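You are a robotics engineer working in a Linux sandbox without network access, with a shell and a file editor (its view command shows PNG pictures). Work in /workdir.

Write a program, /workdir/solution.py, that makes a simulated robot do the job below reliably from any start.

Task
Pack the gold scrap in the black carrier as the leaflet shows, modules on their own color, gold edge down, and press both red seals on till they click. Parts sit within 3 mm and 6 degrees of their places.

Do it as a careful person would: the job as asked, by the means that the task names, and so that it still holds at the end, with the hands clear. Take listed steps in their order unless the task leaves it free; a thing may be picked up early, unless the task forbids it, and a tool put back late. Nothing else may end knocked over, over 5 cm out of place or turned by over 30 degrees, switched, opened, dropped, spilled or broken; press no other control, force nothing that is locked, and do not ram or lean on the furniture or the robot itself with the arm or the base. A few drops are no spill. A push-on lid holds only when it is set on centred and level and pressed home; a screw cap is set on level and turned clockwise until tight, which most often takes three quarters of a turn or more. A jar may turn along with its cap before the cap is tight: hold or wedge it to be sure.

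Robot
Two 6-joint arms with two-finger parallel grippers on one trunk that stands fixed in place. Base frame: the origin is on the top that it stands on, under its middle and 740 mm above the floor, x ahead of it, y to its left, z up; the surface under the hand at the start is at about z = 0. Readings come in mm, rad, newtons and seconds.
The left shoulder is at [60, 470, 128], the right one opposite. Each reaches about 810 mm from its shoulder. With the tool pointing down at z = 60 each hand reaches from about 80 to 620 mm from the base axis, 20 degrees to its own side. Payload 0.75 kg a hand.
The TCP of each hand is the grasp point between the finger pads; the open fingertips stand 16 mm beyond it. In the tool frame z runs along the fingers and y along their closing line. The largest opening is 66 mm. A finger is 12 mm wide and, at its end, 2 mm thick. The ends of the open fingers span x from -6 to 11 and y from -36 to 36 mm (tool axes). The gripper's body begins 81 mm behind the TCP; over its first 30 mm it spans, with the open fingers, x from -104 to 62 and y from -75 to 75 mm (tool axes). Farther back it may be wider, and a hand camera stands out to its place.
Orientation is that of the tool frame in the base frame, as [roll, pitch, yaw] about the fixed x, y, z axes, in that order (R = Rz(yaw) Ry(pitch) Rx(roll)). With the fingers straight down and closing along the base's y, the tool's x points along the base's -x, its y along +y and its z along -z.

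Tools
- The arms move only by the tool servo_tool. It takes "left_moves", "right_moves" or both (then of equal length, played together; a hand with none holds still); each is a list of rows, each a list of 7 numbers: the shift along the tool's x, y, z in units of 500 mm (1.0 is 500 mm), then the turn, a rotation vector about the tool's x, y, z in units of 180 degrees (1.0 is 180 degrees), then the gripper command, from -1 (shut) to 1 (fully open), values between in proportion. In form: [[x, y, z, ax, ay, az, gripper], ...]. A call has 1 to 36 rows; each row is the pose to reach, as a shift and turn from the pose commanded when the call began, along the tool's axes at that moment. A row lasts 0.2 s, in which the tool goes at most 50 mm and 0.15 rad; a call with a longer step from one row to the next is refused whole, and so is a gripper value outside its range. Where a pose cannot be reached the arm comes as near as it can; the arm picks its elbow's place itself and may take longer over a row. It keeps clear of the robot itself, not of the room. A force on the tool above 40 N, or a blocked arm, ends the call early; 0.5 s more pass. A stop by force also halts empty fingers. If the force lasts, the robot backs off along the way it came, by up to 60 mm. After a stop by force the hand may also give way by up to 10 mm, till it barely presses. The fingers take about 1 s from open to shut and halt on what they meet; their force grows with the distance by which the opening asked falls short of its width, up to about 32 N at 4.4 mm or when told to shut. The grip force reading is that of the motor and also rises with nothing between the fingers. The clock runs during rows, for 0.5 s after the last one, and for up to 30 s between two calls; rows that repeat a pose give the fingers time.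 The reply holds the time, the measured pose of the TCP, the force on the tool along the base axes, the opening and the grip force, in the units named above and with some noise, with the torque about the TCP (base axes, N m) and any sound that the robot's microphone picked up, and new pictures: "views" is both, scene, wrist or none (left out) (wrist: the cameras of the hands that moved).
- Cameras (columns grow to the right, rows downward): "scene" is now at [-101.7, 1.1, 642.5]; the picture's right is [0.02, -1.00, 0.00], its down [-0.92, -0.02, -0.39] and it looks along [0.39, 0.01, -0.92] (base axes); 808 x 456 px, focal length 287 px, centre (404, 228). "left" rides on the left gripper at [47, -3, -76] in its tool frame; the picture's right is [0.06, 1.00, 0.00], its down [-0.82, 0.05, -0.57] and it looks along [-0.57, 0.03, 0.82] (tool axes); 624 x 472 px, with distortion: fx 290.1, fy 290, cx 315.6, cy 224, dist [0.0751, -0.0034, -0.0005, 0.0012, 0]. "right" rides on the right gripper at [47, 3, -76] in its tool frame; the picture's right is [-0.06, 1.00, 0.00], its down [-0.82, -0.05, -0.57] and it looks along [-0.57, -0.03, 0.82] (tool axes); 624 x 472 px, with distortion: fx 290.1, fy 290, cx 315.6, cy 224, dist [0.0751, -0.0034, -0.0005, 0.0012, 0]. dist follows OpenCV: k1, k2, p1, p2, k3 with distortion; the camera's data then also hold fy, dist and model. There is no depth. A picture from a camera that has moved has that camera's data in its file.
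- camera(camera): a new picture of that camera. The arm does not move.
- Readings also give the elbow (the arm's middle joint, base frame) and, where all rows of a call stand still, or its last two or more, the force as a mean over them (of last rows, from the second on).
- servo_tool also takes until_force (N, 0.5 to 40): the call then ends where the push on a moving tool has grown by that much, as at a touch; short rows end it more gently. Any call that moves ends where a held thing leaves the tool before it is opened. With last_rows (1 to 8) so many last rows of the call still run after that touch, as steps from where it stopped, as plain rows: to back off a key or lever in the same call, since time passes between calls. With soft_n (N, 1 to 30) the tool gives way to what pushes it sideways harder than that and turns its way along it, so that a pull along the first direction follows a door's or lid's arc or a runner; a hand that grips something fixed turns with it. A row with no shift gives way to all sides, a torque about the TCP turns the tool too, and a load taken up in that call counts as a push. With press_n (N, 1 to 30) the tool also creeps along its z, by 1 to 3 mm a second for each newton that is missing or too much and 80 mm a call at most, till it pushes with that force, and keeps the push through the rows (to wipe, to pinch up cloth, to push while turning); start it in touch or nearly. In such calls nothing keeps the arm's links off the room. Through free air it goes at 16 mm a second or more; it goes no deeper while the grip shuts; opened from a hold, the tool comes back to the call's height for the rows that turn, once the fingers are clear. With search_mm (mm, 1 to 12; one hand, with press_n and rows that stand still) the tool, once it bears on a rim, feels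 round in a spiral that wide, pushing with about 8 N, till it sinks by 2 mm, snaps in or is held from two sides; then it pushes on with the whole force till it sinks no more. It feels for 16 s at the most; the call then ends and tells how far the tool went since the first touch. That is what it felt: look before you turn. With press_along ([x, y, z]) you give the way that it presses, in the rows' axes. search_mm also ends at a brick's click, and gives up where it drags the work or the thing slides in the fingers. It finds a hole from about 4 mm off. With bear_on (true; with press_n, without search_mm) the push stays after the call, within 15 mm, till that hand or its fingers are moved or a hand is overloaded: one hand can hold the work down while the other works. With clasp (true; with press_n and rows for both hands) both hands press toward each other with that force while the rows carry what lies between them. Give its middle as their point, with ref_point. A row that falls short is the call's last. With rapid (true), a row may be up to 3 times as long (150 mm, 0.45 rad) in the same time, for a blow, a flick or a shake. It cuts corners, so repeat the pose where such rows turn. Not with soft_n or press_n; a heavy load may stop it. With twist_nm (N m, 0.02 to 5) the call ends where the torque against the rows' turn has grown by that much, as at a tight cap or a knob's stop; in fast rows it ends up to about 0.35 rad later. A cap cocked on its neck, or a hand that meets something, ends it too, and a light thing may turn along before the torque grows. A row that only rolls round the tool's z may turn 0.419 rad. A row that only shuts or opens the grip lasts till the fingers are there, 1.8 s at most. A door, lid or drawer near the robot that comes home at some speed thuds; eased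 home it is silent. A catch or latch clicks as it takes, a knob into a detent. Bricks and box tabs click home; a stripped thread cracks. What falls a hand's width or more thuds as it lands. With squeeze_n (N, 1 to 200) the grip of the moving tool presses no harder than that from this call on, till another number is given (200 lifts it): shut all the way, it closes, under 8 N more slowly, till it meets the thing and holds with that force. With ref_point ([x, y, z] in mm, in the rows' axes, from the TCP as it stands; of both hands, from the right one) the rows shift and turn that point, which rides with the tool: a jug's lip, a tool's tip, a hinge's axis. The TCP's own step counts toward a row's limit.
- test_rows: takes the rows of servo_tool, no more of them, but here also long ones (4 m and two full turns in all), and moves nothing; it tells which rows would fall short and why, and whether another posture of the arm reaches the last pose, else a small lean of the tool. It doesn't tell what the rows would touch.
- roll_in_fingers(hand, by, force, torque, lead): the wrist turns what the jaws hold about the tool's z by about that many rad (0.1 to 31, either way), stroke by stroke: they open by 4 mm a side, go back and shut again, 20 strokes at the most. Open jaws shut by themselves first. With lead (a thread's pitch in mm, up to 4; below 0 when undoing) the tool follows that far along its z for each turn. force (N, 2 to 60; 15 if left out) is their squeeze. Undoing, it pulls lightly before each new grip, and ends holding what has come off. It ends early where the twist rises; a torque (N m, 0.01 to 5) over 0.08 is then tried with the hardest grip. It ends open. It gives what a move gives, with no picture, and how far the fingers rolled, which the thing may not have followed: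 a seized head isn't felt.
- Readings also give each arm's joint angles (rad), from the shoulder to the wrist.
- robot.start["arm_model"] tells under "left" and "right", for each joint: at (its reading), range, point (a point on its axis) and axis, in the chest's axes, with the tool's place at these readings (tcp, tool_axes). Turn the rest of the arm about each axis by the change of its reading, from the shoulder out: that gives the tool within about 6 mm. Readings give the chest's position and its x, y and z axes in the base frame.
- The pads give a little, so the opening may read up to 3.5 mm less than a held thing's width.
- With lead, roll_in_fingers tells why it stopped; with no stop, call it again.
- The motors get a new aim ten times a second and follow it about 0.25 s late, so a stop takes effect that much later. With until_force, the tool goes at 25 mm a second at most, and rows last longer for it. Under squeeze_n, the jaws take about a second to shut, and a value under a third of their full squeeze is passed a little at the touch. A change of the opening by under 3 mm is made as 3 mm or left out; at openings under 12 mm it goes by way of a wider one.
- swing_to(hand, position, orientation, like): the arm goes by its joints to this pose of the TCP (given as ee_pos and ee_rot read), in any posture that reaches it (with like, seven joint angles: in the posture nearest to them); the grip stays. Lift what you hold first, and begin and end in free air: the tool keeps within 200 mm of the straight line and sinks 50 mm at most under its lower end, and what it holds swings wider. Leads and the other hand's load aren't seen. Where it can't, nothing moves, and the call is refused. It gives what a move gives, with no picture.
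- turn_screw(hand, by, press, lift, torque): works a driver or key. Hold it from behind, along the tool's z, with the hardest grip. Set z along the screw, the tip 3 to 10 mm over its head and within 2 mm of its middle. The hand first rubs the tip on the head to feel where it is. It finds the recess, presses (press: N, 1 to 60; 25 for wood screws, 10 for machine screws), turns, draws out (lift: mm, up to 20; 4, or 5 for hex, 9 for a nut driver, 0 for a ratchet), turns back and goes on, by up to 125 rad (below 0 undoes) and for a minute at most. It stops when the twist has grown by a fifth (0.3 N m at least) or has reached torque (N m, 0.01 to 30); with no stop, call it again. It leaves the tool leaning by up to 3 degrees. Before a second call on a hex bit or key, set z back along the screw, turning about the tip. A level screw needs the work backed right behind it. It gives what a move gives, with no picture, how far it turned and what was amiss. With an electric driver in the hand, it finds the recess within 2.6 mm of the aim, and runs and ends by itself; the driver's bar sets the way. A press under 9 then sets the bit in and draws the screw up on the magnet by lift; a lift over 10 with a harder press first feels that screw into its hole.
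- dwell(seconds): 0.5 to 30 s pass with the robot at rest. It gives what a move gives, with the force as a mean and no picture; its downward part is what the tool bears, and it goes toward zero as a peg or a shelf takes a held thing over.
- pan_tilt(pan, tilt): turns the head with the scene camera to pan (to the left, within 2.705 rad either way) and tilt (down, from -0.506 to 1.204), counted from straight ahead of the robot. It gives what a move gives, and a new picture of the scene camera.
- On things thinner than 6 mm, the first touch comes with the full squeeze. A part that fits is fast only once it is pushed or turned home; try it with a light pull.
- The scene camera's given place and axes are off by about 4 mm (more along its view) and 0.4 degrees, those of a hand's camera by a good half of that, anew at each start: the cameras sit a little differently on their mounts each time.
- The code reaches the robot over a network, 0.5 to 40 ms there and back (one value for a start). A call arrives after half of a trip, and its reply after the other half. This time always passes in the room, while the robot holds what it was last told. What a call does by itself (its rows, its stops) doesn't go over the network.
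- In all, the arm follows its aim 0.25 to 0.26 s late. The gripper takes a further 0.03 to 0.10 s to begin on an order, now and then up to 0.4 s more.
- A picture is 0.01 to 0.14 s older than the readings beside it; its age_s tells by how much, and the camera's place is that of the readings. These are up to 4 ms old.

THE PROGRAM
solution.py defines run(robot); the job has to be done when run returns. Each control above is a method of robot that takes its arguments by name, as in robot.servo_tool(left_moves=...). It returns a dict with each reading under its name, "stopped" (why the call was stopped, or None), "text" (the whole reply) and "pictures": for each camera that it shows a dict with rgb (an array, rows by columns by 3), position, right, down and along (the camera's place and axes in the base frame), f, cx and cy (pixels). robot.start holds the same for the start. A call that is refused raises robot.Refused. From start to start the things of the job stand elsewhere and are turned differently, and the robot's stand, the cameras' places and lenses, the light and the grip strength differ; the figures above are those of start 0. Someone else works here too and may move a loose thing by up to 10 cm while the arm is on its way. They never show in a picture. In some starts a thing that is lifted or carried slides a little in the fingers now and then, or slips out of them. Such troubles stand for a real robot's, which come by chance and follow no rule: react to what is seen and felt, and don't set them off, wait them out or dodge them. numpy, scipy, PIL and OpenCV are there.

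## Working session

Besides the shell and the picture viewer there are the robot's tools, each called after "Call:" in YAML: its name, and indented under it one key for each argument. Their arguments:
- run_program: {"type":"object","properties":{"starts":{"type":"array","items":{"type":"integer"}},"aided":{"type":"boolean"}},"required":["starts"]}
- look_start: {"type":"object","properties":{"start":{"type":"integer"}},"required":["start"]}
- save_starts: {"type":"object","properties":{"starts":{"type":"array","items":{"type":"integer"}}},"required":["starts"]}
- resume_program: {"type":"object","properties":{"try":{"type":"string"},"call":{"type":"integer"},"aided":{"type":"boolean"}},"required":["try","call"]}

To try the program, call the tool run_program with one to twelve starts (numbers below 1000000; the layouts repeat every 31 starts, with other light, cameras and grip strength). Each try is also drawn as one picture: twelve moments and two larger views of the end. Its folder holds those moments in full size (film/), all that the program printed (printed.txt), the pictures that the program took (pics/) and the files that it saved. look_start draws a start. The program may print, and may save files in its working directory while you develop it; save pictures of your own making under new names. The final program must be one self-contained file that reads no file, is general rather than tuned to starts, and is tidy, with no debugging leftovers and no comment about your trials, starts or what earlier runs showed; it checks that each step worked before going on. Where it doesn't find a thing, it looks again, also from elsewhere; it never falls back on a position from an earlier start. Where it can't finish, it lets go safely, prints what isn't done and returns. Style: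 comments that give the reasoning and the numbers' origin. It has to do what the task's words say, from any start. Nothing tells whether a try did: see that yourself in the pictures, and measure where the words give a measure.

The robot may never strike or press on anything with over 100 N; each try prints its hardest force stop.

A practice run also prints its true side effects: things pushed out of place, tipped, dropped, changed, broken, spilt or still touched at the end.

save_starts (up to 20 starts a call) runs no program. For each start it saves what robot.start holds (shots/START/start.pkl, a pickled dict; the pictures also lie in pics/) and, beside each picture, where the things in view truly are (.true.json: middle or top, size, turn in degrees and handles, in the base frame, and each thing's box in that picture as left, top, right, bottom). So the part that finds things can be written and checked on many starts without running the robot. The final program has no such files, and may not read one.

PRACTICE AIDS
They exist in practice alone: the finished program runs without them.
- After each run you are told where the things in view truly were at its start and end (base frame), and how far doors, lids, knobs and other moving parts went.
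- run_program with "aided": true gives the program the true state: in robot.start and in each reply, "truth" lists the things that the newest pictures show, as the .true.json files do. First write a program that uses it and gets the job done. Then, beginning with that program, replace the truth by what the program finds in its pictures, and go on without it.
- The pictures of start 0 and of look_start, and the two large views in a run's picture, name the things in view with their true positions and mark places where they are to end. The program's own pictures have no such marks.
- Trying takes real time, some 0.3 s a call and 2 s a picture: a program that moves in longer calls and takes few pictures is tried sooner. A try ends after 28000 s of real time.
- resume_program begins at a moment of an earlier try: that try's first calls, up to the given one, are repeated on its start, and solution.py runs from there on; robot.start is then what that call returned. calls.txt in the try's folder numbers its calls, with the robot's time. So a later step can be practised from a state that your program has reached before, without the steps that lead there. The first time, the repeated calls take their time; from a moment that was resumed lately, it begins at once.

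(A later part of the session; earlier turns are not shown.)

```bash
cd /workdir && cat src/s5_cell.py src/s6_plan.py
```

```text
# ----------------------------------------------------------------------------
# The work cell: what is where, and how to move among it
# ----------------------------------------------------------------------------
HEAD_ERROR = np.array([4, 4, 6, 0.008, 0.008, 0.008])       # 4 mm and 0.4 degrees, as specified
HEAD_TILT = 1.15                                            # shows the table from the trunk to its far edge
STANDING = np.array([2, 2, 0.2, 0.008, 0.008, 0.02])         # a module can lean in its slot
TABLE_MIDDLE = np.array([320.0, 0, 0])


def lies(kind):
    """The ways a thing may wait to be picked up: (pose, doubt), the usual one first."""
    if kind in CHIP_HALF:   # level on its foam block or on something else, or tipped off the block's edge
        tipped = shift(z=13) @ turn(0, 35 * DEG)
        return [(shift(z=PEDESTAL_TOP), LEVEL)] + [(turn(2, k * np.pi / 2) @ tipped, PROPPED) for k in range(4)]
    return [(EYE, RESTING)]


class Cell:
    def __init__(self, robot):
        self.robot, self.kalman = robot, Filter()
        self.arms = [Arm(robot.start, self.call, self.kalman, side) for side in ("left", "right")]
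        self.head_error = self.kalman.add(HEAD_ERROR)
        self.things, self.carrier = [], None
        stand = Shape()
        stand.box(0, 0, 62, 62, 0, 700)
        for arm in self.arms:
            stand.box(*arm.shoulder[:2], 100, 100, 0, 25)
            stand.box(*arm.shoulder[:2], 60, 60, 0, 170)
        self.fixtures = [(EYE, stand.boxes)]

    def call(self, control, **arguments):
        """Use one of the robot's controls.  Both arms are read each time: an idle one creeps by millimetres."""
        try:
            reply = getattr(self.robot, control)(**arguments)
        except self.robot.Refused as refusal:
            raise Trouble(f"the robot refuses: {refusal}") from refusal
        for arm in self.arms:
            arm.read(reply)
        return reply

    def other(self, arm):
        return self.arms[arm is self.arms[0]]

    def all(self, kind):
        return [t for t in self.things if t.kind == kind]

    def obstacles(self, without=(), beside=None):
        """Everything that is not in a hand; beside an arm, the other arm and its load as well."""
        placed = [(t.world(), t.shape.boxes) for t in self.things
                  if t not in without and (beside is None or t is not beside.held) and (t is self.carrier or not t.lost)]
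        if beside is None:
            return Obstacles(self.fixtures + placed)
        other = self.other(beside)
        return Obstacles(self.fixtures + placed, other.balls(other.q, gripper_balls(other.width)))

    # -- moving ---------------------------------------------------------------
    def make_room(self, arm, T):
        """Send the other arm away if it is idle and stands near where this one is to work."""
        other = self.other(arm)
        if not other.held and ball_clearance(arm.work_space(T), other.balls(other.q, gripper_balls(OPEN))) < 15:
            self.park(other)

    def way(self, arm, T):
        """The lowest way to T that keeps clear of everything: (mm to spare, joint path)."""
        gripper = gripper_balls(max(arm.width, arm.opening))
        if arm.held:
            load = apply(arm.held.local(), arm.held.shape.surface(arm.held.shape.extent / 14 + 3))
            gripper = np.vstack([gripper, np.c_[load, np.zeros(len(load))]])
        obstacles, start, goal = self.obstacles(beside=arm), arm.world(), arm.joints(T)
        ends = [obstacles.clearance(arm.balls(q, gripper)) for q in (arm.q, goal)]
        # Things may have been moved since they were seen, so a long way is at least as high as any of them.
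        low = 0 if norm(gap(T, start)[:3]) < 80 else 125
        fold, stretch = np.array([0, -0.3, 0.2, 0, 0.1, 0]), np.array([0, 0.4, -0.7, 0, 0.3, 0])
        detours = list(itertools.product((low, 170, 240), (0 * fold, fold, stretch, 2 * fold, 2 * stretch)))
        detours += [(170, d) for d in np.random.default_rng(0).normal(size=(60, 6)) * [0.2, 0.5, 0.7, 0.5, 0.5, 0.7]]
        best = (-np.inf, None)
        for level, detour in detours:
            a, b = (np.clip(arm.joints(raised(P, max(0, level - P[2, 3]))), JOINT_MIN, JOINT_MAX) for P in (start, T))
            path = [arm.q, a, np.clip((a + b) / 2 + detour, JOINT_MIN, JOINT_MAX), b, goal]
            steps = np.vstack([np.linspace(p, q, int(abs(q - p).max() / 0.03) + 2) for p, q in zip(path, path[1:])])
            # Near either end the way need only be as free as that end is.
            need = np.minimum(18, np.minimum(ends[0] + 80 * norm(steps - arm.q), ends[1] + 80 * norm(steps - goal)) - 2)
            spare = min(obstacles.clearance(arm.balls(q, gripper)) - n for q, n in zip(steps, need))
            if spare > best[0]:
                best = (spare, [q for p, q in zip(path, path[1:]) if norm(q - p) > 1e-3])
            if spare >= 0:
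                break
        return best

    def travel(self, arm, T, yielding=False):
        other = self.other(arm)
        spare, path = self.way(arm, T)
        if spare < 0 and not (yielding or other.parked or other.held and other.world()[2, 3] < 150):
            self.park(other)
            spare, path = self.way(arm, T)
        if spare < -12:
            raise Trouble(f"the {arm.side} arm has no free way")
        arm.follow(path + path[-1:] * 2)        # the last two rows let the arm come to rest

    def park(self, arm):
        if not arm.parked:
            self.travel(arm, arm.park_pose(), yielding=True)
            arm.swing(arm.park_pose())      # an absolute pose, so the aim is known exactly again
            arm.parked = True

    # -- looking --------------------------------------------------------------
    def look(self, arm):
        picture = self.robot.camera(camera=arm.side)["pictures"][arm.side]
        arm.locate(camera_pose(picture) @ inv(arm.mount))
        view = View(picture, lambda x=None: arm.world(x) @ arm.camera_mount(x),
                    np.r_[arm.unknowns(), arm.mount_error], [self.other(arm)])
        if not arm.calibrated and arm.width > OPEN - 1:
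            fit = Fit(self.kalman, view, arm.fingers, [])
            if fit.share > 0.6:
                self.kalman.accept(fit)
        view.mask_fingers(arm.camera_mount(), max(arm.width, 0))
        return view

    def overview(self, pan=0.0):
        """A picture from the head, with the hands out of the way."""
        for arm in self.arms:
            self.park(arm)
        picture = self.call("pan_tilt", pan=pan, tilt=HEAD_TILT)["pictures"]["scene"]
        given = camera_pose(picture)
        return View(picture, lambda x=None: given @ nudged(EYE, (self.kalman.x if x is None else x)[self.head_error]),
                    self.head_error)

    def viewpoint(self, point, distances, arms, cost, busy=None):
        """The cheapest (arm, pose) with the point in sight above the fingers; None if there is none."""
        options, gripper = [], gripper_balls(OPEN)
        obstacles, screens = self.obstacles(), self.obstacles(without=[arm.held for arm in self.arms])
        for arm, distance in itertools.product(arms, distances):
            sight = shift(0.3 * distance - 47, 0, 76 - 0.95 * distance)     # 17 degrees off the tool's axis
            for heading, lean in itertools.product(np.arange(0, 360, 20) * DEG, np.array([0, 15, 30, 45]) * DEG):
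                T = shift(*point) @ turn(2, heading) @ DOWN @ turn(1, -lean) @ sight
                q = arm.joints(T)
                options.append((strain(q) + 0.3 * norm(q - arm.q) + arm.parked + cost(T @ arm.mount), arm, T))
        for _, arm, T in sorted((o for o in options if o[0] < np.inf), key=lambda option: option[0]):
            balls, ray = arm.balls(arm.joints(T), gripper), np.linspace(apply(T, arm.mount[:3, 3]), point, 30)[:-8]
            if (obstacles.clearance(balls) >= 15 and screens.clearance(np.c_[ray, np.zeros(22)]) > 0
                    and (busy is None or ball_clearance(balls, busy) >= 20)):
                return arm, T
        return None

    def look_at(self, point, distance, arms=None, unlike=()):
        """A picture of the point from above, and not from near these earlier camera poses."""
        def cost(camera):
            alike = any(norm(rotvec(inv(P) @ camera)) < 0.7
                        or norm(unit(P[:3, 3] - point) - unit(camera[:3, 3] - point)) < 0.35 for P in unlike)
            return np.inf if alike else 2 * np.arccos(unit(camera[:3, 3] - point)[2])

        found = self.viewpoint(point, [distance], arms or [arm for arm in self.arms if not arm.held], cost)
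        if not found:
            raise Trouble("no hand camera can get a view of the place")
        arm, T = found
        if not self.other(arm).held:
            self.park(self.other(arm))
        arm.opening = OPEN
        self.travel(arm, T)
        return self.look(arm)

    def track(self, view, thing, doubt=PUSHED, enough=0.5, guess=None):
        """Refine a thing from a picture: whether it was seen, or None if it is out of sight."""
        fit = Fit(self.kalman, view, thing, self.things)
        if fit.share < 0.9:
            loosened, moved = self.refit(view, thing, doubt, guess)
            if moved.evidence > fit.evidence + 0.15 * abs(fit.evidence) + 0.4 and moved.share > enough:
                self.kalman.P, fit = loosened.P, moved
        if fit.share > enough:
            self.kalman.accept(fit)
        return None if fit.expected < 12 else fit.share > enough

    def refit(self, view, thing, doubt, guess):
        """The filter and the fit on the assumption that the thing has moved by about doubt."""
        loosened, aliases = Filter(self.kalman), []
        loosened.loosen(thing.block, doubt)
        if thing.kind in MODULES:
            facing = abs(unit(view.world()[:3, 3] - thing.centre()) @ thing.world()[:3, 1]) > 0.5
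            if facing or not isinstance(thing.parent, Arm):     # edge on, the fingers hide a held one's end
                loosened.loosen(thing.block, np.r_[12 * thing.local()[:3, 0], 0, 0, 0][None])
            if facing:      # the row of packages also fits when it is shifted by one or two
                aliases = [shift(k * PITCH) for k in (-2, -1, 1, 2)]
        fits = [Fit(loosened, view, thing, self.things, guess)]
        T = view.world() @ fits[0].relative(fits[0].x)
        fits += [Fit(loosened, view, thing, self.things, T @ alias) for alias in aliases]
        return loosened, max(fits, key=lambda fit: fit.evidence - fit.surprise / 10)

    def candidates(self, view, thing, middle, radius, others):
        """Rough poses at which the thing may be in the picture: (handicap, pose, doubt)."""
        shape, ways, eye = thing.shape, lies(thing.kind), view.world()[:3, 3]
        if thing in self.things and thing.kind in ("carrier", "lid"):      # moved by 10 cm at most
            yield 0, align(view, shape, flattened(thing.world()), 125, 45)[1], RESTING
        for seed in seeds(view, shape, apply(ways[0][0], shape.anchor)[2], middle, radius, others)[:8]:
            for rank, (lie, doubt) in enumerate(ways):      # the unusual ways have more freedom to fit
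                anchor = apply(lie, shape.anchor)
                on_ray = eye + (seed - eye) * (anchor[2] - eye[2]) / (seed[2] - eye[2])
                T = align(view, shape, shift(*(on_ray - anchor)) @ lie, max(8, 0.55 * shape.blob), shape.period / 2)[1]
                yield 0.08 * (rank > 0), T, doubt

    def detect(self, view, thing, middle, radius, enough=0.55):
        """Seek a thing of this kind that is not yet accounted for, and place the thing there."""
        others = [t for t in self.things if thing not in (t, t.parent)]
        taken = Obstacles(self.fixtures + [(t.world(), t.shape.boxes) for t in others])
        best, before, eye = (enough, None), (thing.base, thing.parent), view.world()[:3, 3]
        for handicap, T, doubt in self.candidates(view, thing, middle, radius, others):
            trial = Filter(self.kalman)
            trial.forget(thing.block, doubt)
            thing.base, thing.parent = T, None
            fit = Fit(trial, view, thing, self.things)
            centre = thing.centre(fit.x)
            twin = any(norm(np.cross(t.centre() - eye, unit(centre - eye))) < t.shape.boxes[0, 3:5].min() + 6
                       for t in others if t.shape.colour == thing.shape.colour)
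            whole = len(view.outline(thing.shape, fit.relative(fit.x), masked=False)[0])
            merit = min(fit.share, fit.hits / (0.6 * whole + 3)) - handicap     # most of it must show
            if (merit > best[0] and norm(fit.x[thing.block][3:5]) < 20 * DEG and not twin
                    and taken.clearance(np.r_[centre, 0][None]) > 0.5):
                best = (merit, T, doubt)
            if best[0] > 0.85:
                break
        thing.base, thing.parent = before
        if best[1] is None:
            return False
        thing.put(*best[1:])
        thing.lost = False
        self.kalman.accept(Fit(self.kalman, view, thing, self.things))
        if thing not in self.things:
            self.things.append(thing)
        return True

    def hunt(self, thing, near):
        """Look for a thing with the hand cameras, from close to a place outward over the whole table."""
        spots = [np.array([x, y, 0.0]) for x in (120, 320, 520) for y in range(-500, 501, 200)]
        for spot in [near, near] + sorted(spots, key=lambda s: norm(s - near)):
            with contextlib.suppress(Trouble):      # some spots are out of both cameras' reach
                view = self.look_at(spot, 260, unlike=[arm.world() @ arm.mount for arm in self.arms if spot is near])
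                if self.detect(view, thing, spot, 220) and self.confirm(thing, view):
                    return True
        return False

    def confirm(self, thing, view):
        """One picture may deceive and leaves the height in doubt; one from another side settles both."""
        self.kalman.loosen(thing.block, np.r_[5 * unit(thing.centre() - view.world()[:3, 3]), 0, 0, 0][None])
        thing.lost = not self.track(self.look_at(thing.centre(), 200, unlike=[view.world()]), thing, PUSHED, 0.55)
        return not thing.lost

    def find(self, thing, near):
        """Find a thing anew: from the head, from the head turned aside, and then from the hands."""
        for pan in (0, 0.35 * np.sign(near[1] + 1e-6)):
            if self.detect(self.overview(pan), thing, TABLE_MIDDLE, TABLE_Y):
                return
        if not self.hunt(thing, near):
            raise Trouble(f"the {thing.kind} is nowhere to be seen")

    # -- the first survey -----------------------------------------------------
    def survey(self):
        for arm in self.arms:
            arm.swing(arm.park_pose())
            arm.parked = True
        view, missing = self.overview(), []
        for kind in ("carrier", "leaflet", "rack", "lid", "bar", "seal", "seal") + 2 * ("large chip",):
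            thing = Thing(self.kalman, kind, EYE)
            if not self.detect(view, thing, TABLE_MIDDLE, TABLE_Y, 0.45):
                missing.append(thing)
        for thing in missing:
            self.find(thing, TABLE_MIDDLE)
        self.carrier = self.all("carrier")[0]
        for arm in self.arms:
            self.calibrate(arm)
        self.survey_rack()
        self.survey_chips()

    def calibrate(self, arm):
        """Two views of the carrier tell most of what this arm's readings are off by."""
        seen = []
        for radius in (60, 20, 20, 20):
            view = self.look_at(self.carrier.world()[:3, 3], 300, [arm], seen)
            guess = align(view, self.carrier.shape, self.carrier.world(), radius, 10)[1]
            if self.track(view, self.carrier, PUSHED, 0.7, guess):
                seen.append(view.world())
            else:
                self.find(self.carrier, self.carrier.world()[:3, 3])
            if len(seen) == 2:
                arm.calibrated = True
                return
        raise Trouble(f"the {arm.side} camera does not see the carrier")

    def survey_rack(self):
        rack, seen = self.all("rack")[0], []
        for _ in range(3):
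            view = self.look_at(rack.world()[:3, 3], 220, unlike=seen)
            seen.append(view.world())
            self.track(view, rack, PUSHED, 0.3)
            for y in RACK_Y:
                T = rack.world() @ shift(0, y, RACK_FLOOR)
                if all(norm(t.world()[:3, 3] - T[:3, 3]) > 12 for t in self.things if t.kind in MODULES):
                    score, T, kind = max(((*align(view, SHAPES[kind], T, 8, 3), kind) for kind in MODULES),
                                         key=lambda option: option[0])
                    T = T @ shift(-(inv(rack.world()) @ T)[0, 3])       # it stands in the rack's middle
                    module = Thing(self.kalman, kind, T, STANDING)
                    if score > 0.25 and self.track(view, module, STANDING, 0.25):
                        self.things.append(module)
            if all(len(self.all(kind)) == 3 for kind in MODULES):
                break
        self.things.remove(rack)
        self.fixtures.append((rack.world(), rack.shape.boxes))

    def survey_chips(self):
        """The head sees the small chips poorly, but they wait among the large ones."""
        near = np.mean([t.world()[:3, 3] for t in self.all("large chip")], 0)
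        for _ in range(2):
            if not self.hunt(Thing(self.kalman, "small chip", EYE), near):
                raise Trouble("a small chip is nowhere to be seen")
        for chip in self.all("large chip"):
            self.track(self.look_at(chip.centre(), 200), chip)
        for kind in CHIP_HALF:      # the foam blocks stay when the chips have left
            self.fixtures += [(shift(*t.world()[:2, 3]), np.array([[0, 0, 2, 40, 45, 2], [0, 0, 8, 11, 11, 7.5]]))
                              for t in self.all(kind)]


# ----------------------------------------------------------------------------
# Choosing arms and grasps
# ----------------------------------------------------------------------------
HOVER = 60.0                        # this far above a grasp or a seat, a load clears the carrier's posts
LEANS = np.arange(-40, 41, 10) * DEG


class Grasp:
    """A pinch: the tool's pose in the thing's frame, and the opening before and after."""

    def __init__(self, tips, facing, lean, width, opening, cost=0.0):
        # Leaning lowers one corner of the 10 mm wide tips, so they are raised by as much.
        self.T = shift(*tips) @ facing @ shift(z=-5 * abs(np.sin(lean))) @ turn(1, lean) @ shift(*-TIP)
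        self.width, self.opening, self.cost = width, opening, cost + (lean / (25 * DEG)) ** 2
        self.places = True          # whether the hand camera sees enough of the thing to seat it


def grasps(kind):
    quarters = [turn(2, k * np.pi / 2) @ DOWN for k in range(4)]
    if kind in MODULES:
        # On the bare strip under the top edge, and off the middle: there the fingers miss the
        # posts, and the camera can see the near end.  Neighbours stand 20 mm apart.
        found = []
        for x, facing, lean in itertools.product((-54, -44, -32, 32, 44, 54), quarters[::2], LEANS):
            grasp = Grasp((x, 0, MODULE_HEIGHT - 11), facing, lean, 3.0, 16, (abs(x) - 32) / 30)
            grasp.places = x * facing[0, 0] > 0
            found.append(grasp)
        return found
    if kind in CHIP_HALF:
        width = 2 * CHIP_HALF[kind]
        return [Grasp((0, 0, 1.2), facing, lean, width, width + 11) for facing in quarters for lean in LEANS]
    if kind == "seal":
        return [Grasp((0, 0, 7.5), turn(2, k * np.pi / 8) @ DOWN, lean, 2 * SEAL_RADIUS, 32)
                for k in range(16) for lean in LEANS]
    tips, width = {"bar": ((0, 0, 4), 15.8), "lid": ((0, 0, LID_TOP + 3), 18)}[kind]
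    return [Grasp(tips, facing, lean, width, 34) for facing in quarters[::2] for lean in LEANS]


def turned_copies(kind, T):
    """All the poses in which a thing looks the same as in T."""
    count = min(16, 360 // SHAPES[kind].period)
    return [T @ turn(2, 2 * np.pi * k / count) for k in range(count)]


def reach_cost(arm, T):
    return max(strain(arm.joints(T)), strain(arm.joints(raised(T, HOVER))))


def tightness(clearance):
    return np.inf if clearance < 0.3 else 3 * max(0, 1 - clearance / 6) ** 2


def cheapest(options, extra):
    """The best of (cost, ...) options once a slow extra cost is added; None if all are infinite."""
    best = (np.inf, None)
    for option in sorted(options, key=lambda option: option[0]):
        if option[0] >= best[0]:
            break
        cost = option[0] + extra(*option[1:])
        if cost < best[0]:
            best = (cost, *option[1:])
    return best if best[0] < np.inf else None


class Planner:
    """Ways to bring one thing from where it is to one of its goals."""

    def __init__(self, cell, thing):
        self.cell, self.thing, self.grasps = cell, thing, grasps(thing.kind)
        self.obstacles = cell.obstacles(without=[thing])

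    def stances(self, arm, T, placing):
        """(cost, grasp) for each grasp with which the arm gets at the thing in pose T."""
        options = [(reach_cost(arm, T @ g.T), g) for g in self.grasps if g.places or not placing]
        return [(cost, g) for cost, g in options if cost < np.inf]

    def crowding(self, arm, tool, opening):
        return tightness(self.obstacles.clearance(arm.balls(arm.joints(tool), gripper_balls(opening))))

    def direct(self, start, goals, arms=None):
        """(cost, arm, grasp, goal): one arm picks the thing up and sets it down."""
        options = [(cost + g.cost + reach_cost(arm, goal @ g.T) + 0.3 * arm.parked, arm, g, goal)
                   for arm in arms or self.cell.arms for cost, g in self.stances(arm, start, True) for goal in goals]
        picking = functools.lru_cache(None)(lambda arm, g: self.crowding(arm, start @ g.T, g.opening))
        return cheapest(options, lambda arm, g, goal: picking(arm, g) + self.crowding(arm, goal @ g.T, g.opening))

    def relay(self, start, goals):
        """(cost, arm, grasp, spot): set it down on a free spot from which the other arm can go on."""
        outline = self.thing.shape.surface(10)
        outline = np.c_[outline[:, :2], np.full(len(outline), 30), np.full(len(outline), 28)]
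        low = outline - (0, 0, 27, 28)
        spots = [shift(x, y) @ turn(2, a) for x in range(100, 460, 20) for y in range(-160, 161, 20)
                 for a in (0, np.pi / 2)]
        spots = [T for T in spots if self.obstacles.clearance(moved_balls(T, outline)) > 0
                 and self.obstacles.clearance(moved_balls(T, low * (1.5, 1.5, 1, 1))) > 2]
        spots.sort(key=lambda T: max(norm(T[:3, 3] - arm.shoulder) for arm in self.cell.arms))
        options = []
        for spot in spots[:24:3]:
            first = self.direct(start, turned_copies(self.thing.kind, spot))
            second = first and self.direct(spot, goals)
            if second:
                options.append((first[0] + second[0], *first[1:]))
        return min(options, key=lambda option: option[0], default=None)

    def handover(self, start, goals, held=None):
        """(cost, giver, grasp, meeting pose, taker's grasp): pass the thing from hand to hand."""
        options = []
        for giver in [self.thing.parent] if held else self.cell.arms:
            taker = self.cell.other(giver)
            gives = [(0, held)] if held else [(cost + g.cost + self.crowding(giver, start @ g.T, g.opening), g)
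                                              for cost, g in self.stances(giver, start, False)]
            takes = [(cost + g.cost + self.crowding(taker, goal @ g.T, g.opening), g)
                     for goal in goals for cost, g in self.stances(taker, goal, True)]
            options += [(a + b, giver, give, take) for a, give in gives for b, take in takes]

        def extra(giver, give, take):
            apart = ball_clearance(moved_balls(give.T, gripper_balls(give.opening)),
                                   moved_balls(take.T, gripper_balls(take.opening)))
            return np.inf if apart < 14 else (self.meeting(giver, give, take) or [np.inf])[0]
        best = cheapest(options, extra)
        return best and (*best[:3], self.meeting(*best[1:])[1], best[3])

    @functools.lru_cache(None)
    def meeting(self, giver, give, take):
        """(cost, pose of the thing) at which both hands can hold it at ease, low over the table."""
        taker, options = self.cell.other(giver), []
        up = -unit(give.T[:3, 2] + take.T[:3, 2])
        level = pose(Rotation.align_vectors([[0, 0, 1]], [up])[0].as_matrix())
        for x, y, heading in itertools.product((190, 250, 310), (-60, 0, 60), np.arange(0, 360, 20) * DEG):
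            T = shift(x, y, 85) @ turn(2, heading) @ level
            options.append((strain(giver.joints(raised(T @ give.T, 30))) + strain(taker.joints(raised(T @ take.T, 50))), T))

        def extra(T):
            a, b = (arm.balls(arm.joints(T @ g.T), gripper_balls(g.opening)) for arm, g in ((giver, give), (taker, take)))
            return 0 if min(ball_clearance(a, b), self.obstacles.clearance(np.vstack([a, b]))) >= 14 else np.inf
        return cheapest(options, extra)
```

```bash
cd /workdir && cat src/s7_job.py dev/debug.py
```

```text
# ----------------------------------------------------------------------------
# The job
# ----------------------------------------------------------------------------
# The leaflet's steps: what goes where, in the carrier's frame.
STEPS = ([(MODULES[i // 3], shift(x, 0, FLOOR) @ turn(2, np.pi / 2)) for i, x in enumerate(SLOT_X)]
         + [(kind, shift(PAD_X[kind], y, PAD_TOP)) for kind in PAD_X for y in (-PAD_Y, PAD_Y)]
         + [("bar", shift(BAR_X, 0, FLOOR + MODULE_HEIGHT)), ("lid", shift(z=FLOOR))]
         + [("seal", shift(x, 0, SEAL_SEAT)) for x in (-STUD_X, STUD_X)])
# How far above its seat each kind first meets the carrier.
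ENTRY = {"green module": SLOT_TOP - FLOOR, "blue module": SLOT_TOP - FLOOR,
         "large chip": GUIDE_TOP - PAD_TOP, "small chip": GUIDE_TOP - PAD_TOP,
         "bar": POST_TOP - FLOOR - MODULE_HEIGHT, "lid": STUD_TOP - FLOOR, "seal": STUD_TOP - SEAL_SEAT}
# A load's pose in the tool frame: the pads fix all but sliding and pivoting between them.
IN_GRIP = np.array([1.5, 0.3, 1.5, 0.006, 0.03, 0.004])
SLID = np.array([4, 0.2, 4, 0.004, 0.1, 0.004])
ASKEW = np.array([3, 3, 5, 0.08, 0.08, 0.05])               # a part that has missed its seat
JOSTLED = np.array([1.5, 1.5, 0, 0, 0, 0.01])               # the carrier is loose and yields to any push
SEAL_FORCE = 26                                             # seals take up to 25 N
LET_GO = np.array([1.5, 1.5, 2, 0.04, 0.04, 0.03])


def footprint(thing):
    x, y, z, half_x, half_y, half_z = thing.shape.boxes[0]
    if thing.kind == "seal":
        half_x = half_y = 0
    return np.c_[rectangle(x, y, half_x, half_y), np.full(4, z - half_z)]


class Packer:
    def __init__(self, robot):
        self.robot, self.cell = robot, Cell(robot)
        self.kalman = self.cell.kalman
        self.watchers = []

    # -- exact positioning ----------------------------------------------------
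    def home_in(self, arm, target, points, tolerance, observe, away=UP):
        """Approach again and again until these tool points are within tolerance of their place."""
        def miss():
            off = apply(arm.world(), points) - apply(target(), points)
            along = off @ away
            return max(norm(off - np.outer(along, away)).max() / tolerance, abs(along).max() / 2.5)

        first = shift(*(7 * away)) @ target()       # the first may miss by 6 mm any way
        arm.approach(first, away)
        arm.learn(first, 1.0)
        observe()
        for attempt in range(14):
            arm.approach(target(), away)
            arm.learn(target(), 0.6 if attempt < 2 else 0.4)
            allowed = 1 + max(0, attempt - 3) / 8
            if miss() < allowed:        # the readings alone show when to go round again
                observe()
                if miss() < 1.2 * allowed:
                    return
        raise Trouble(f"the {arm.side} hand does not settle where it should")

    def sight(self, arm, thing):
        doubt = SLID if isinstance(thing.parent, Arm) else STANDING if thing.kind in MODULES else PUSHED
        if not self.cell.track(self.cell.look(arm), thing, doubt, 0.3 if thing.kind in MODULES else 0.5):
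            thing.lost = not isinstance(thing.parent, Arm)
            raise Trouble(f"the {thing.kind} is not where it was")

    def check_grip(self, arm):
        thing = arm.held
        if arm.width < max(1.2, arm.grasp.width - 5):               # the pads give by up to 3.5 mm
            thing.put(thing.world(), PROPPED)
            thing.lost, arm.held = True, None
            raise Trouble(f"the {thing.kind} has slipped out")

    def check_load(self, arm, view):
        """See how the load sits in the fingers now."""
        self.check_grip(arm)
        self.kalman.loosen(arm.held.block, SLID / 20)
        return self.cell.track(view, arm.held, SLID, 0.35)

    def check_own_load(self, arm):
        self.check_grip(arm)
        if arm.held.kind not in MODULES:    # a module shows its own hand's camera only its rim
            self.check_load(arm, self.cell.look(arm))

    # -- taking and leaving ---------------------------------------------------
    def take(self, arm, thing, grasp, away=UP):
        """From a first look at a distance to closed fingers."""
        def target(height):
            return shift(*(height * away)) @ thing.world() @ grasp.T

        arm.opening = OPEN
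        self.cell.make_room(arm, target(0))
        self.cell.travel(arm, target(HOVER))
        self.sight(arm, thing)
        arm.grip(grasp.opening)
        tips = TIP + np.array([[0, -1, 0], [0, 1, 0]]) * grasp.opening / 2
        self.home_in(arm, lambda: target(6), tips, 1.8, lambda: None, away)
        arm.follow(arm.glide(target(6), target(0)))
        arm.grip(0)
        if not max(1.2, grasp.width - 5) < arm.width < grasp.width + 3:
            arm.grip(grasp.opening)
            arm.back_off(away, HOVER)
            thing.lost = thing.parent is None
            raise Trouble(f"the fingers missed the {thing.kind}")
        # Closing centres the thing and squares it to the pads; the rest stays as it was.
        in_hand = gap(inv(arm.world()) @ thing.world(), inv(grasp.T))
        thing.put(nudged(inv(grasp.T), in_hand * [1, 0, 1, 0, 1, 0]), IN_GRIP, arm)
        arm.held, arm.grasp = thing, grasp

    def pick(self, arm, thing, grasp):
        self.take(arm, thing, grasp)
        arm.back_off(UP, HOVER)
        self.check_own_load(arm)

    def release(self, arm):
        arm.follow([arm.q])             # stop pressing first, or the hand would jump as it opens
        thing, T = arm.held, arm.held.world()
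        arm.grip(arm.grasp.opening)
        arm.held = None
        thing.put(T, LET_GO)
        arm.back_off(UP, HOVER)
        arm.grip(OPEN)

    def set_down(self, arm, spot):
        """Leave the load on a free spot of the table."""
        thing = arm.held
        self.cell.make_room(arm, spot @ inv(thing.local()))
        self.cell.travel(arm, raised(spot @ inv(thing.local()), HOVER))
        self.check_own_load(arm)
        T = spot @ inv(thing.local())
        self.home_in(arm, lambda: raised(T, 6), apply(thing.local(), footprint(thing)), 3, lambda: None)
        arm.follow(arm.glide(raised(T, 6), raised(T, -1)))
        self.release(arm)
        thing.put(spot, RESTING)
        self.sight(arm, thing)

    def hand_over(self, giver, meeting, grasp):
        thing, taker, given = giver.held, self.cell.other(giver), giver.grasp
        self.cell.park(taker)
        self.cell.travel(giver, meeting @ inv(thing.local()))
        self.check_own_load(giver)
        self.take(taker, thing, grasp, -(thing.world() @ grasp.T)[:3, 2])
        giver.held = None
        giver.grip(given.opening)
        giver.back_off(-giver.world()[:3, 2], HOVER)
        giver.opening = OPEN
        self.cell.park(giver)
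        self.check_own_load(taker)

    # -- seating --------------------------------------------------------------
    def post_watcher(self, arm, goal):
        """Bring the other hand's camera to where it sees the load at its goal from the side."""
        thing, other = arm.held, self.cell.other(arm)
        points = apply(goal, thing.shape.boxes[-2:, :3] if thing.kind == "lid" else thing.shape.boxes[:1, :3])
        self.watchers = []
        if thing.kind in CHIP_HALF:     # its own hand's camera sees a chip well; from the side it is dark on dark
            return
        for point in sorted(points, key=lambda point: norm(point - other.shoulder)):      # the lid: one of its tabs
            def cost(camera):
                ray = camera[:3, 3] - point
                facing = abs(unit(ray) @ goal[:3, 1]) if thing.kind in MODULES else 1
                return norm(ray) / 100 + 6 * (1 - facing) if facing > 0.55 else np.inf

            found = self.cell.viewpoint(point, (220, 270, 320, 370), [other], cost,
                                        arm.work_space(goal @ inv(thing.local())))
            if found:
                other.opening = OPEN
                self.cell.travel(*found)
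                self.watchers = [other]
                return

    def observe(self, arm, thing):
        """Refine the carrier and the part in work with both cameras; whether the part was seen."""
        carrier, part = [], False
        for eye in self.watchers + [arm]:
            view = self.cell.look(eye)
            carrier.append(self.cell.track(view, self.cell.carrier, PUSHED, 0.4))
            if not arm.held:
                part = self.cell.track(view, thing, ASKEW, 0.35) or part
            elif eye is not arm or thing.kind not in MODULES:
                part = self.check_load(arm, view) or part
        if False in carrier and True not in carrier:
            self.cell.carrier.lost = True
            raise Trouble("the carrier is not where it was")
        return part

    def misfit(self, thing, seat):
        """How far each corner of the thing is from its place."""
        return apply(thing.world(), footprint(thing)) - apply(self.cell.carrier.world() @ seat, footprint(thing))

    def way_in(self, arm, seat):
        """The load's poses, in the carrier's frame, from just above its seat to a light push on it."""
        depth = ENTRY[arm.held.kind]
        if arm.held.kind not in MODULES:
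            return [raised(seat, depth + 4), raised(seat, 3 if arm.held.kind == "seal" else -1)]
        # The slot's end walls have no lead-in and leave about 1 mm of play.  So the module dips by
        # 4 degrees, its lower corner goes in 3 mm short of the wall, and a slant brings that corner
        # against the wall before the other one, 9 mm higher, goes in.
        end = np.sign(arm.grasp.T[0, 3])
        dipped = shift(end * MODULE_HALF) @ turn(1, end * 4 * DEG) @ shift(-end * MODULE_HALF)
        return [seat @ shift(end * (0.45 * sunk - 2.2), 0, depth - sunk) @ dipped for sunk in (-4, 10)] + [raised(seat, -4)]

    def lower(self, arm, seat):
        """Bring the load down into its seat.

        The hand scatters by about 1 mm, as much as the seats' play, and its joints' slack swallows any
        small correction.  So a load that lands on a rim is lifted and brought down anew.
        """
        thing, carrier, way = arm.held, self.cell.carrier, self.way_in(arm, seat)

        def tool(T):
            return carrier.world() @ T @ inv(thing.local())

        self.cell.make_room(arm, tool(seat))
        self.cell.travel(arm, raised(tool(way[0]), 42))
        self.post_watcher(arm, carrier.world() @ seat)
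        self.observe(arm, thing)
        away = carrier.world()[:3, :3] @ unit(gap(way[0], way[1])[:3])
        self.home_in(arm, lambda: tool(way[0]), apply(thing.local(), footprint(thing)), 1.5,
                     lambda: self.observe(arm, thing), away)
        for attempt in range(1 if thing.kind in MODULES else 12):
            down = [q for a, b in zip(way, way[1:]) for q in arm.glide(tool(a), tool(b))]
            if attempt:
                arm.approach(tool(way[0]), away, down)
            else:
                arm.follow(down)
            self.kalman.loosen(carrier.block, JOSTLED)
            self.observe(arm, thing)
            off = self.misfit(thing, seat)
            if off[:, 2].max() < 0.6 * ENTRY[thing.kind] or thing.kind == "seal" and norm(off[0, :2]) < 1.2:
                return      # it is in its guides, and drops the rest of the way when let go
            miss = gap(carrier.world() @ seat, thing.world()) * [1, 1, 0, 0, 0, 1]
            arm.learn(nudged(thing.world(), miss) @ inv(thing.local()), 0.5)
            arm.back_off(UP, 30)
        raise Trouble(f"the {thing.kind} does not go down into its place")

    def insert(self, arm, seat):
        thing = arm.held
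        self.lower(arm, seat)
        if thing.kind == "seal":
            thing.clicked = arm.press_down(SEAL_FORCE)
        self.release(arm)
        if thing.kind == "seal":
            arm.swing(arm.aim)          # pressing has shifted the robot's aim by an unknown amount
        self.kalman.loosen(self.cell.carrier.block, JOSTLED)
        thing.put(seat, LET_GO, self.cell.carrier)
        self.verify(arm, thing, seat)

    def verify(self, arm, thing, seat):
        """The task allows 3 mm; a part that is in its seat lies within 1.5 mm."""
        if not self.observe(arm, thing):
            thing.lost = True
            raise Trouble(f"the {thing.kind} is not to be seen in its place")
        off = self.misfit(thing, seat)
        # A module is either down between its walls or rests 18 mm higher on one of them.
        limit = 7 if thing.kind in MODULES else 3.5
        if off[:, 2].max() > limit or norm(off.mean(0)[:2]) > max(limit, 3):
            raise Trouble(f"the {thing.kind} sits askew")
        if thing.kind == "seal" and not thing.clicked:
            print("no click")
        thing.put(seat, LET_GO / 2, self.cell.carrier)

    # -- the steps ------------------------------------------------------------
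    def fetch(self, thing, seat):
        """Get the thing into a hand that can seat it."""
        cell = self.cell
        planner, start = Planner(cell, thing), thing.world()
        goals = turned_copies(thing.kind, cell.carrier.world() @ seat)
        direct = planner.direct(start, goals)
        detour = None
        if not direct or direct[0] > 7:
            detour = (planner.handover if thing.kind in MODULES else planner.relay)(start, goals)
        if detour and (not direct or detour[0] + 5 < direct[0]):
            _, arm, grasp, place, *taken = detour
            self.pick(arm, thing, grasp)
            if taken:
                self.hand_over(arm, place, *taken)
            else:
                self.set_down(arm, place)
                self.fetch(thing, seat)
        elif direct:
            self.pick(direct[1], thing, direct[2])
        else:
            raise Trouble(f"no hand can bring the {thing.kind} to its place")

    def pack(self, thing, seat):
        cell = self.cell
        for lost in (t for t in (cell.carrier, thing) if t.lost):
            cell.find(lost, lost.world()[:3, 3])
        if not any(arm.held for arm in cell.arms):
            self.fetch(thing, seat)
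        arm, planner = thing.parent, Planner(cell, thing)

        def cost(copy):
            tool = cell.carrier.world() @ copy @ arm.grasp.T
            return reach_cost(arm, tool) + planner.crowding(arm, tool, arm.grasp.opening)

        self.insert(arm, min(turned_copies(thing.kind, seat), key=cost))
        thing.packed = True

    def regroup(self):
        for arm in self.cell.arms:
            try:
                if arm.held:
                    self.check_grip(arm)
            except Trouble as trouble:
                print(trouble)
            if arm.world()[2, 3] < 75:
                arm.back_off(UP, 50)

    def work(self):
        self.cell.survey()
        for kind, seat in STEPS:
            goal = self.cell.carrier.world() @ seat
            thing = min((t for t in self.cell.all(kind) if not t.packed), key=lambda t: norm(gap(t.world(), goal)[:2]))
            for _ in range(5):
                try:
                    self.pack(thing, seat)
                    break
                except Trouble as trouble:
                    print(trouble)
                    self.regroup()
            if not thing.packed:
                print("gave up on", kind)
                break
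        for arm in self.cell.arms:
            self.cell.park(arm)


def run(robot):
    Packer(robot).work()




# ============================ development only ===============================
import pickle, time, traceback, os
np.set_printoptions(suppress=True, precision=2, linewidth=220)
_LOG = open('log.txt', 'w'); _D = dict(cell=None, n=0, calls=0, t=0.0, truth=None, depth=0)
def L(*a): print(f"{_D['t']:6.1f} #{_D['calls']}", *a, file=_LOG, flush=True)
class _Rob:
    def __init__(s, r): s._r = r; s.start = r.start; s.Refused = r.Refused
    def __getattr__(s, name):
        f = getattr(s._r, name)
        def g(**kw):
            try: r = f(**kw)
            except Exception as e: L('   !!', name, 'refused', e); raise
            _D['calls'] += 1; _D['t'] = r.get('time', _D['t'])
            if r.get('pictures'): _D['truth'] = r.get('truth'); _D['pic'] = list(r['pictures'].values())[0]
            odd = [l for l in r['text'].split('\n') if l and not l.startswith(('left_', 'right_', 'chest', 'head', 'time', 'truth', 'left joints allow', 'right joints allow', 'stops so far', 'stopped in'))]
            if name not in ('camera', 'pan_tilt') and (odd or r['stopped']): L('   !!', name, r['stopped'], odd)
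            return r
        return g
class _P(pickle.Pickler):
    def persistent_id(s, o):
        if isinstance(o, _Rob) or getattr(o, '__name__', '') == 'call': return 'robot'
        if isinstance(o, Shape): return 'shape ' + next((k for k, v in SHAPES.items() if v is o), '')
        if isinstance(o, type) and o.__module__ == __name__: return 'class ' + o.__name__
def _name(t): return f"{t.kind}{[u for u in _D['cell'].things if u.kind == t.kind].index(t) if t in _D['cell'].things else '?'}"
def _fmt(T):
    return f"{T[:3, 3].round(1)} yaw {np.degrees(np.arctan2(T[1, 0], T[0, 0])):.1f} tilt {np.degrees(np.arccos(np.clip(T[2, 2], -1, 1))):.1f}"
_NM = {'carrier': 'shipping carrier', 'green module': 'memory module', 'blue module': 'memory module', 'large chip': 'large ceramic chip', 'small chip': 'small ceramic chip', 'bar': 'keeper bar', 'lid': 'carrier lid', 'seal': 'press seal'}
_H = {'carrier': 26, 'green module': 15, 'blue module': 15, 'large chip': 4, 'small chip': 4, 'bar': 7.8, 'lid': 37, 'seal': 8.3}
def _truth(t):
    tr = _D['truth']
    if not tr or t.kind not in _NM: return ''
    tr = [o for o in (tr if isinstance(tr, list) else tr['things']) if o['name'] == _NM[t.kind]]
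    if not tr: return ''
    c = apply(t.world(), [0, 0, _H[t.kind]]); o = min(tr, key=lambda o: norm(c - o['centre']))
    return f"ERR {(c - o['centre']).round(1)} true yaw {o['yaw']} tilt {o['tilt']}"
def _overlay(view, extra=()):
    im = (255 * (view.rgb[:, :, ::-1] / 255.) ** 0.65).astype('uint8').copy(); ts = _D['cell'].things + [t for t in extra if t not in _D['cell'].things]
    for t in ts:
        rows, uv, n = view.outline(t.shape, inv(view.world()) @ t.world(), [(inv(view.world()) @ o.world(), o.shape.boxes) for o in ts + view.hands if o is not t])
        for u in uv: im[int(round(u[1])), int(round(u[0]))] = (0, 255, 255)
    cv2.imwrite(f"ov{view.n:03d}.jpg", im, [cv2.IMWRITE_JPEG_QUALITY, 93])
def _wrap(cls, name, before=None, after=None):
    f = getattr(cls, name)
    def g(s, *a, **k):
        if before: before(s, *a, **k)
        r = f(s, *a, **k)
        if after: after(r, s, *a, **k)
        return r
    setattr(cls, name, g)
def _snap(view, cell, arm=None, **k):
    _D['n'] += 1; view.n = _D['n']; side = arm.side if isinstance(arm, Arm) else 'scene'
    keep = [a.reply for a in cell.arms]
    for a in cell.arms: a.reply = None
    pic = dict(_D['pic']); pic['rgb'] = cv2.imencode('.png', pic['rgb'])[1]
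    with open(f"st{view.n:03d}.pkl", 'wb') as f: _P(f).dump(dict(cell=cell, side=side, pic=pic, truth=_D['truth'], call=_D['calls']))
    for a, r in zip(cell.arms, keep): a.reply = r
    L(f"  look {view.n} {side}"); _overlay(view)
_wrap(Cell, 'look', after=_snap); _wrap(Cell, 'overview', after=_snap)
_wrap(Cell, '__init__', before=lambda s, r: _D.update(cell=s))
_FITS = []
_wrap(Fit, '__init__', after=lambda r, s, *a, **k: _FITS.append(f"{s.hits}/{s.expected}e{s.evidence:.1f}s{getattr(s, 'surprise', 0):.1f}"))
def _tr(r, cell, view, t, *a, **k):
    L(f"   {'ok  ' if r else 'FAIL'} {_name(t)} {' '.join(_FITS[-4:])} {_fmt(t.world())}", f"nudge {cell.kalman.x[t.block] * [1, 1, 1, 57.3, 57.3, 57.3]}" if isinstance(t.parent, Arm) else '', _truth(t)); _overlay(view, [t])
for n in ('track', 'detect'): _wrap(Cell, n, before=lambda *a, **k: _FITS.clear(), after=_tr)
def _ap(r, arm, T, *a, **k): L(f"  approach {arm.side[0]} miss {gap(arm.world(), T) * [1, 1, 1, 1e3, 1e3, 1e3]} lead {(arm.lead * 1e3).round(0)} q2 {arm.q[2]:.2f}")
_wrap(Arm, 'learn', before=lambda s, *a: _ap(None, s, *a))
_wrap(Arm, 'approach', before=lambda s, T, away, on=(): L('  approach-try') if len(on) else None)
_wrap(Arm, 'grip', after=lambda r, arm, o: L(f"  grip {arm.side[0]} {o:.0f} -> {arm.width} F {arm.reply[arm.side + '_grasp_force']}"))
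def _mf(r, s, t, seat):
    arm = t.parent if isinstance(t.parent, Arm) else None
    L(f"  misfit {r.mean(0).round(1)} z {r[:, 2].round(1)}", f"F {arm.reply[arm.side + '_force']} w {arm.width} aim-q {gap(arm.aim, forward(arm.shoulder, arm.q + arm.lead))[:3].round(1)}" if arm else '')
_wrap(Packer, 'misfit', after=_mf)
if hasattr(Packer, 'report'): _wrap(Packer, 'report', before=lambda s, t, seat, seen: s.misfit(t, seat))
def _arg(a):
    if isinstance(a, Arm): return a.side
    if isinstance(a, Thing): return _name(a)
    if isinstance(a, Grasp): return f"G({apply(a.T, TIP).round(0)} z {a.T[:3, 2]} x {a.T[:3, 0]})"
    if isinstance(a, np.ndarray) and a.shape == (4, 4): return _fmt(a)
    return str(a)[:60]
for cls, names in ((Packer, 'pack take set_down hand_over insert release verify regroup'), (Cell, 'park find hunt calibrate confirm')):
    for n in names.split():
        if hasattr(cls, n): _wrap(cls, n, before=lambda s, *a, n=n, **k: None if n == 'park' and a[0].parked else L(n.upper() if n == 'pack' else n, *map(_arg, a)))
_wrap(Trouble, '__init__', before=lambda s, *a: L('TROUBLE', *a))
_run = run
def run(robot):
    t0 = time.time()
    try: _run(_Rob(robot))
    except Exception: traceback.print_exc(limit=-4); L(traceback.format_exc())
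    L('END real', round(time.time() - t0), 'cpu', round(time.process_time()), [(a.side, (a.kalman.x[a.offsets] * 1e3).round(0), a.kalman.x[a.mount_error]) for a in _D['cell'].arms])
```

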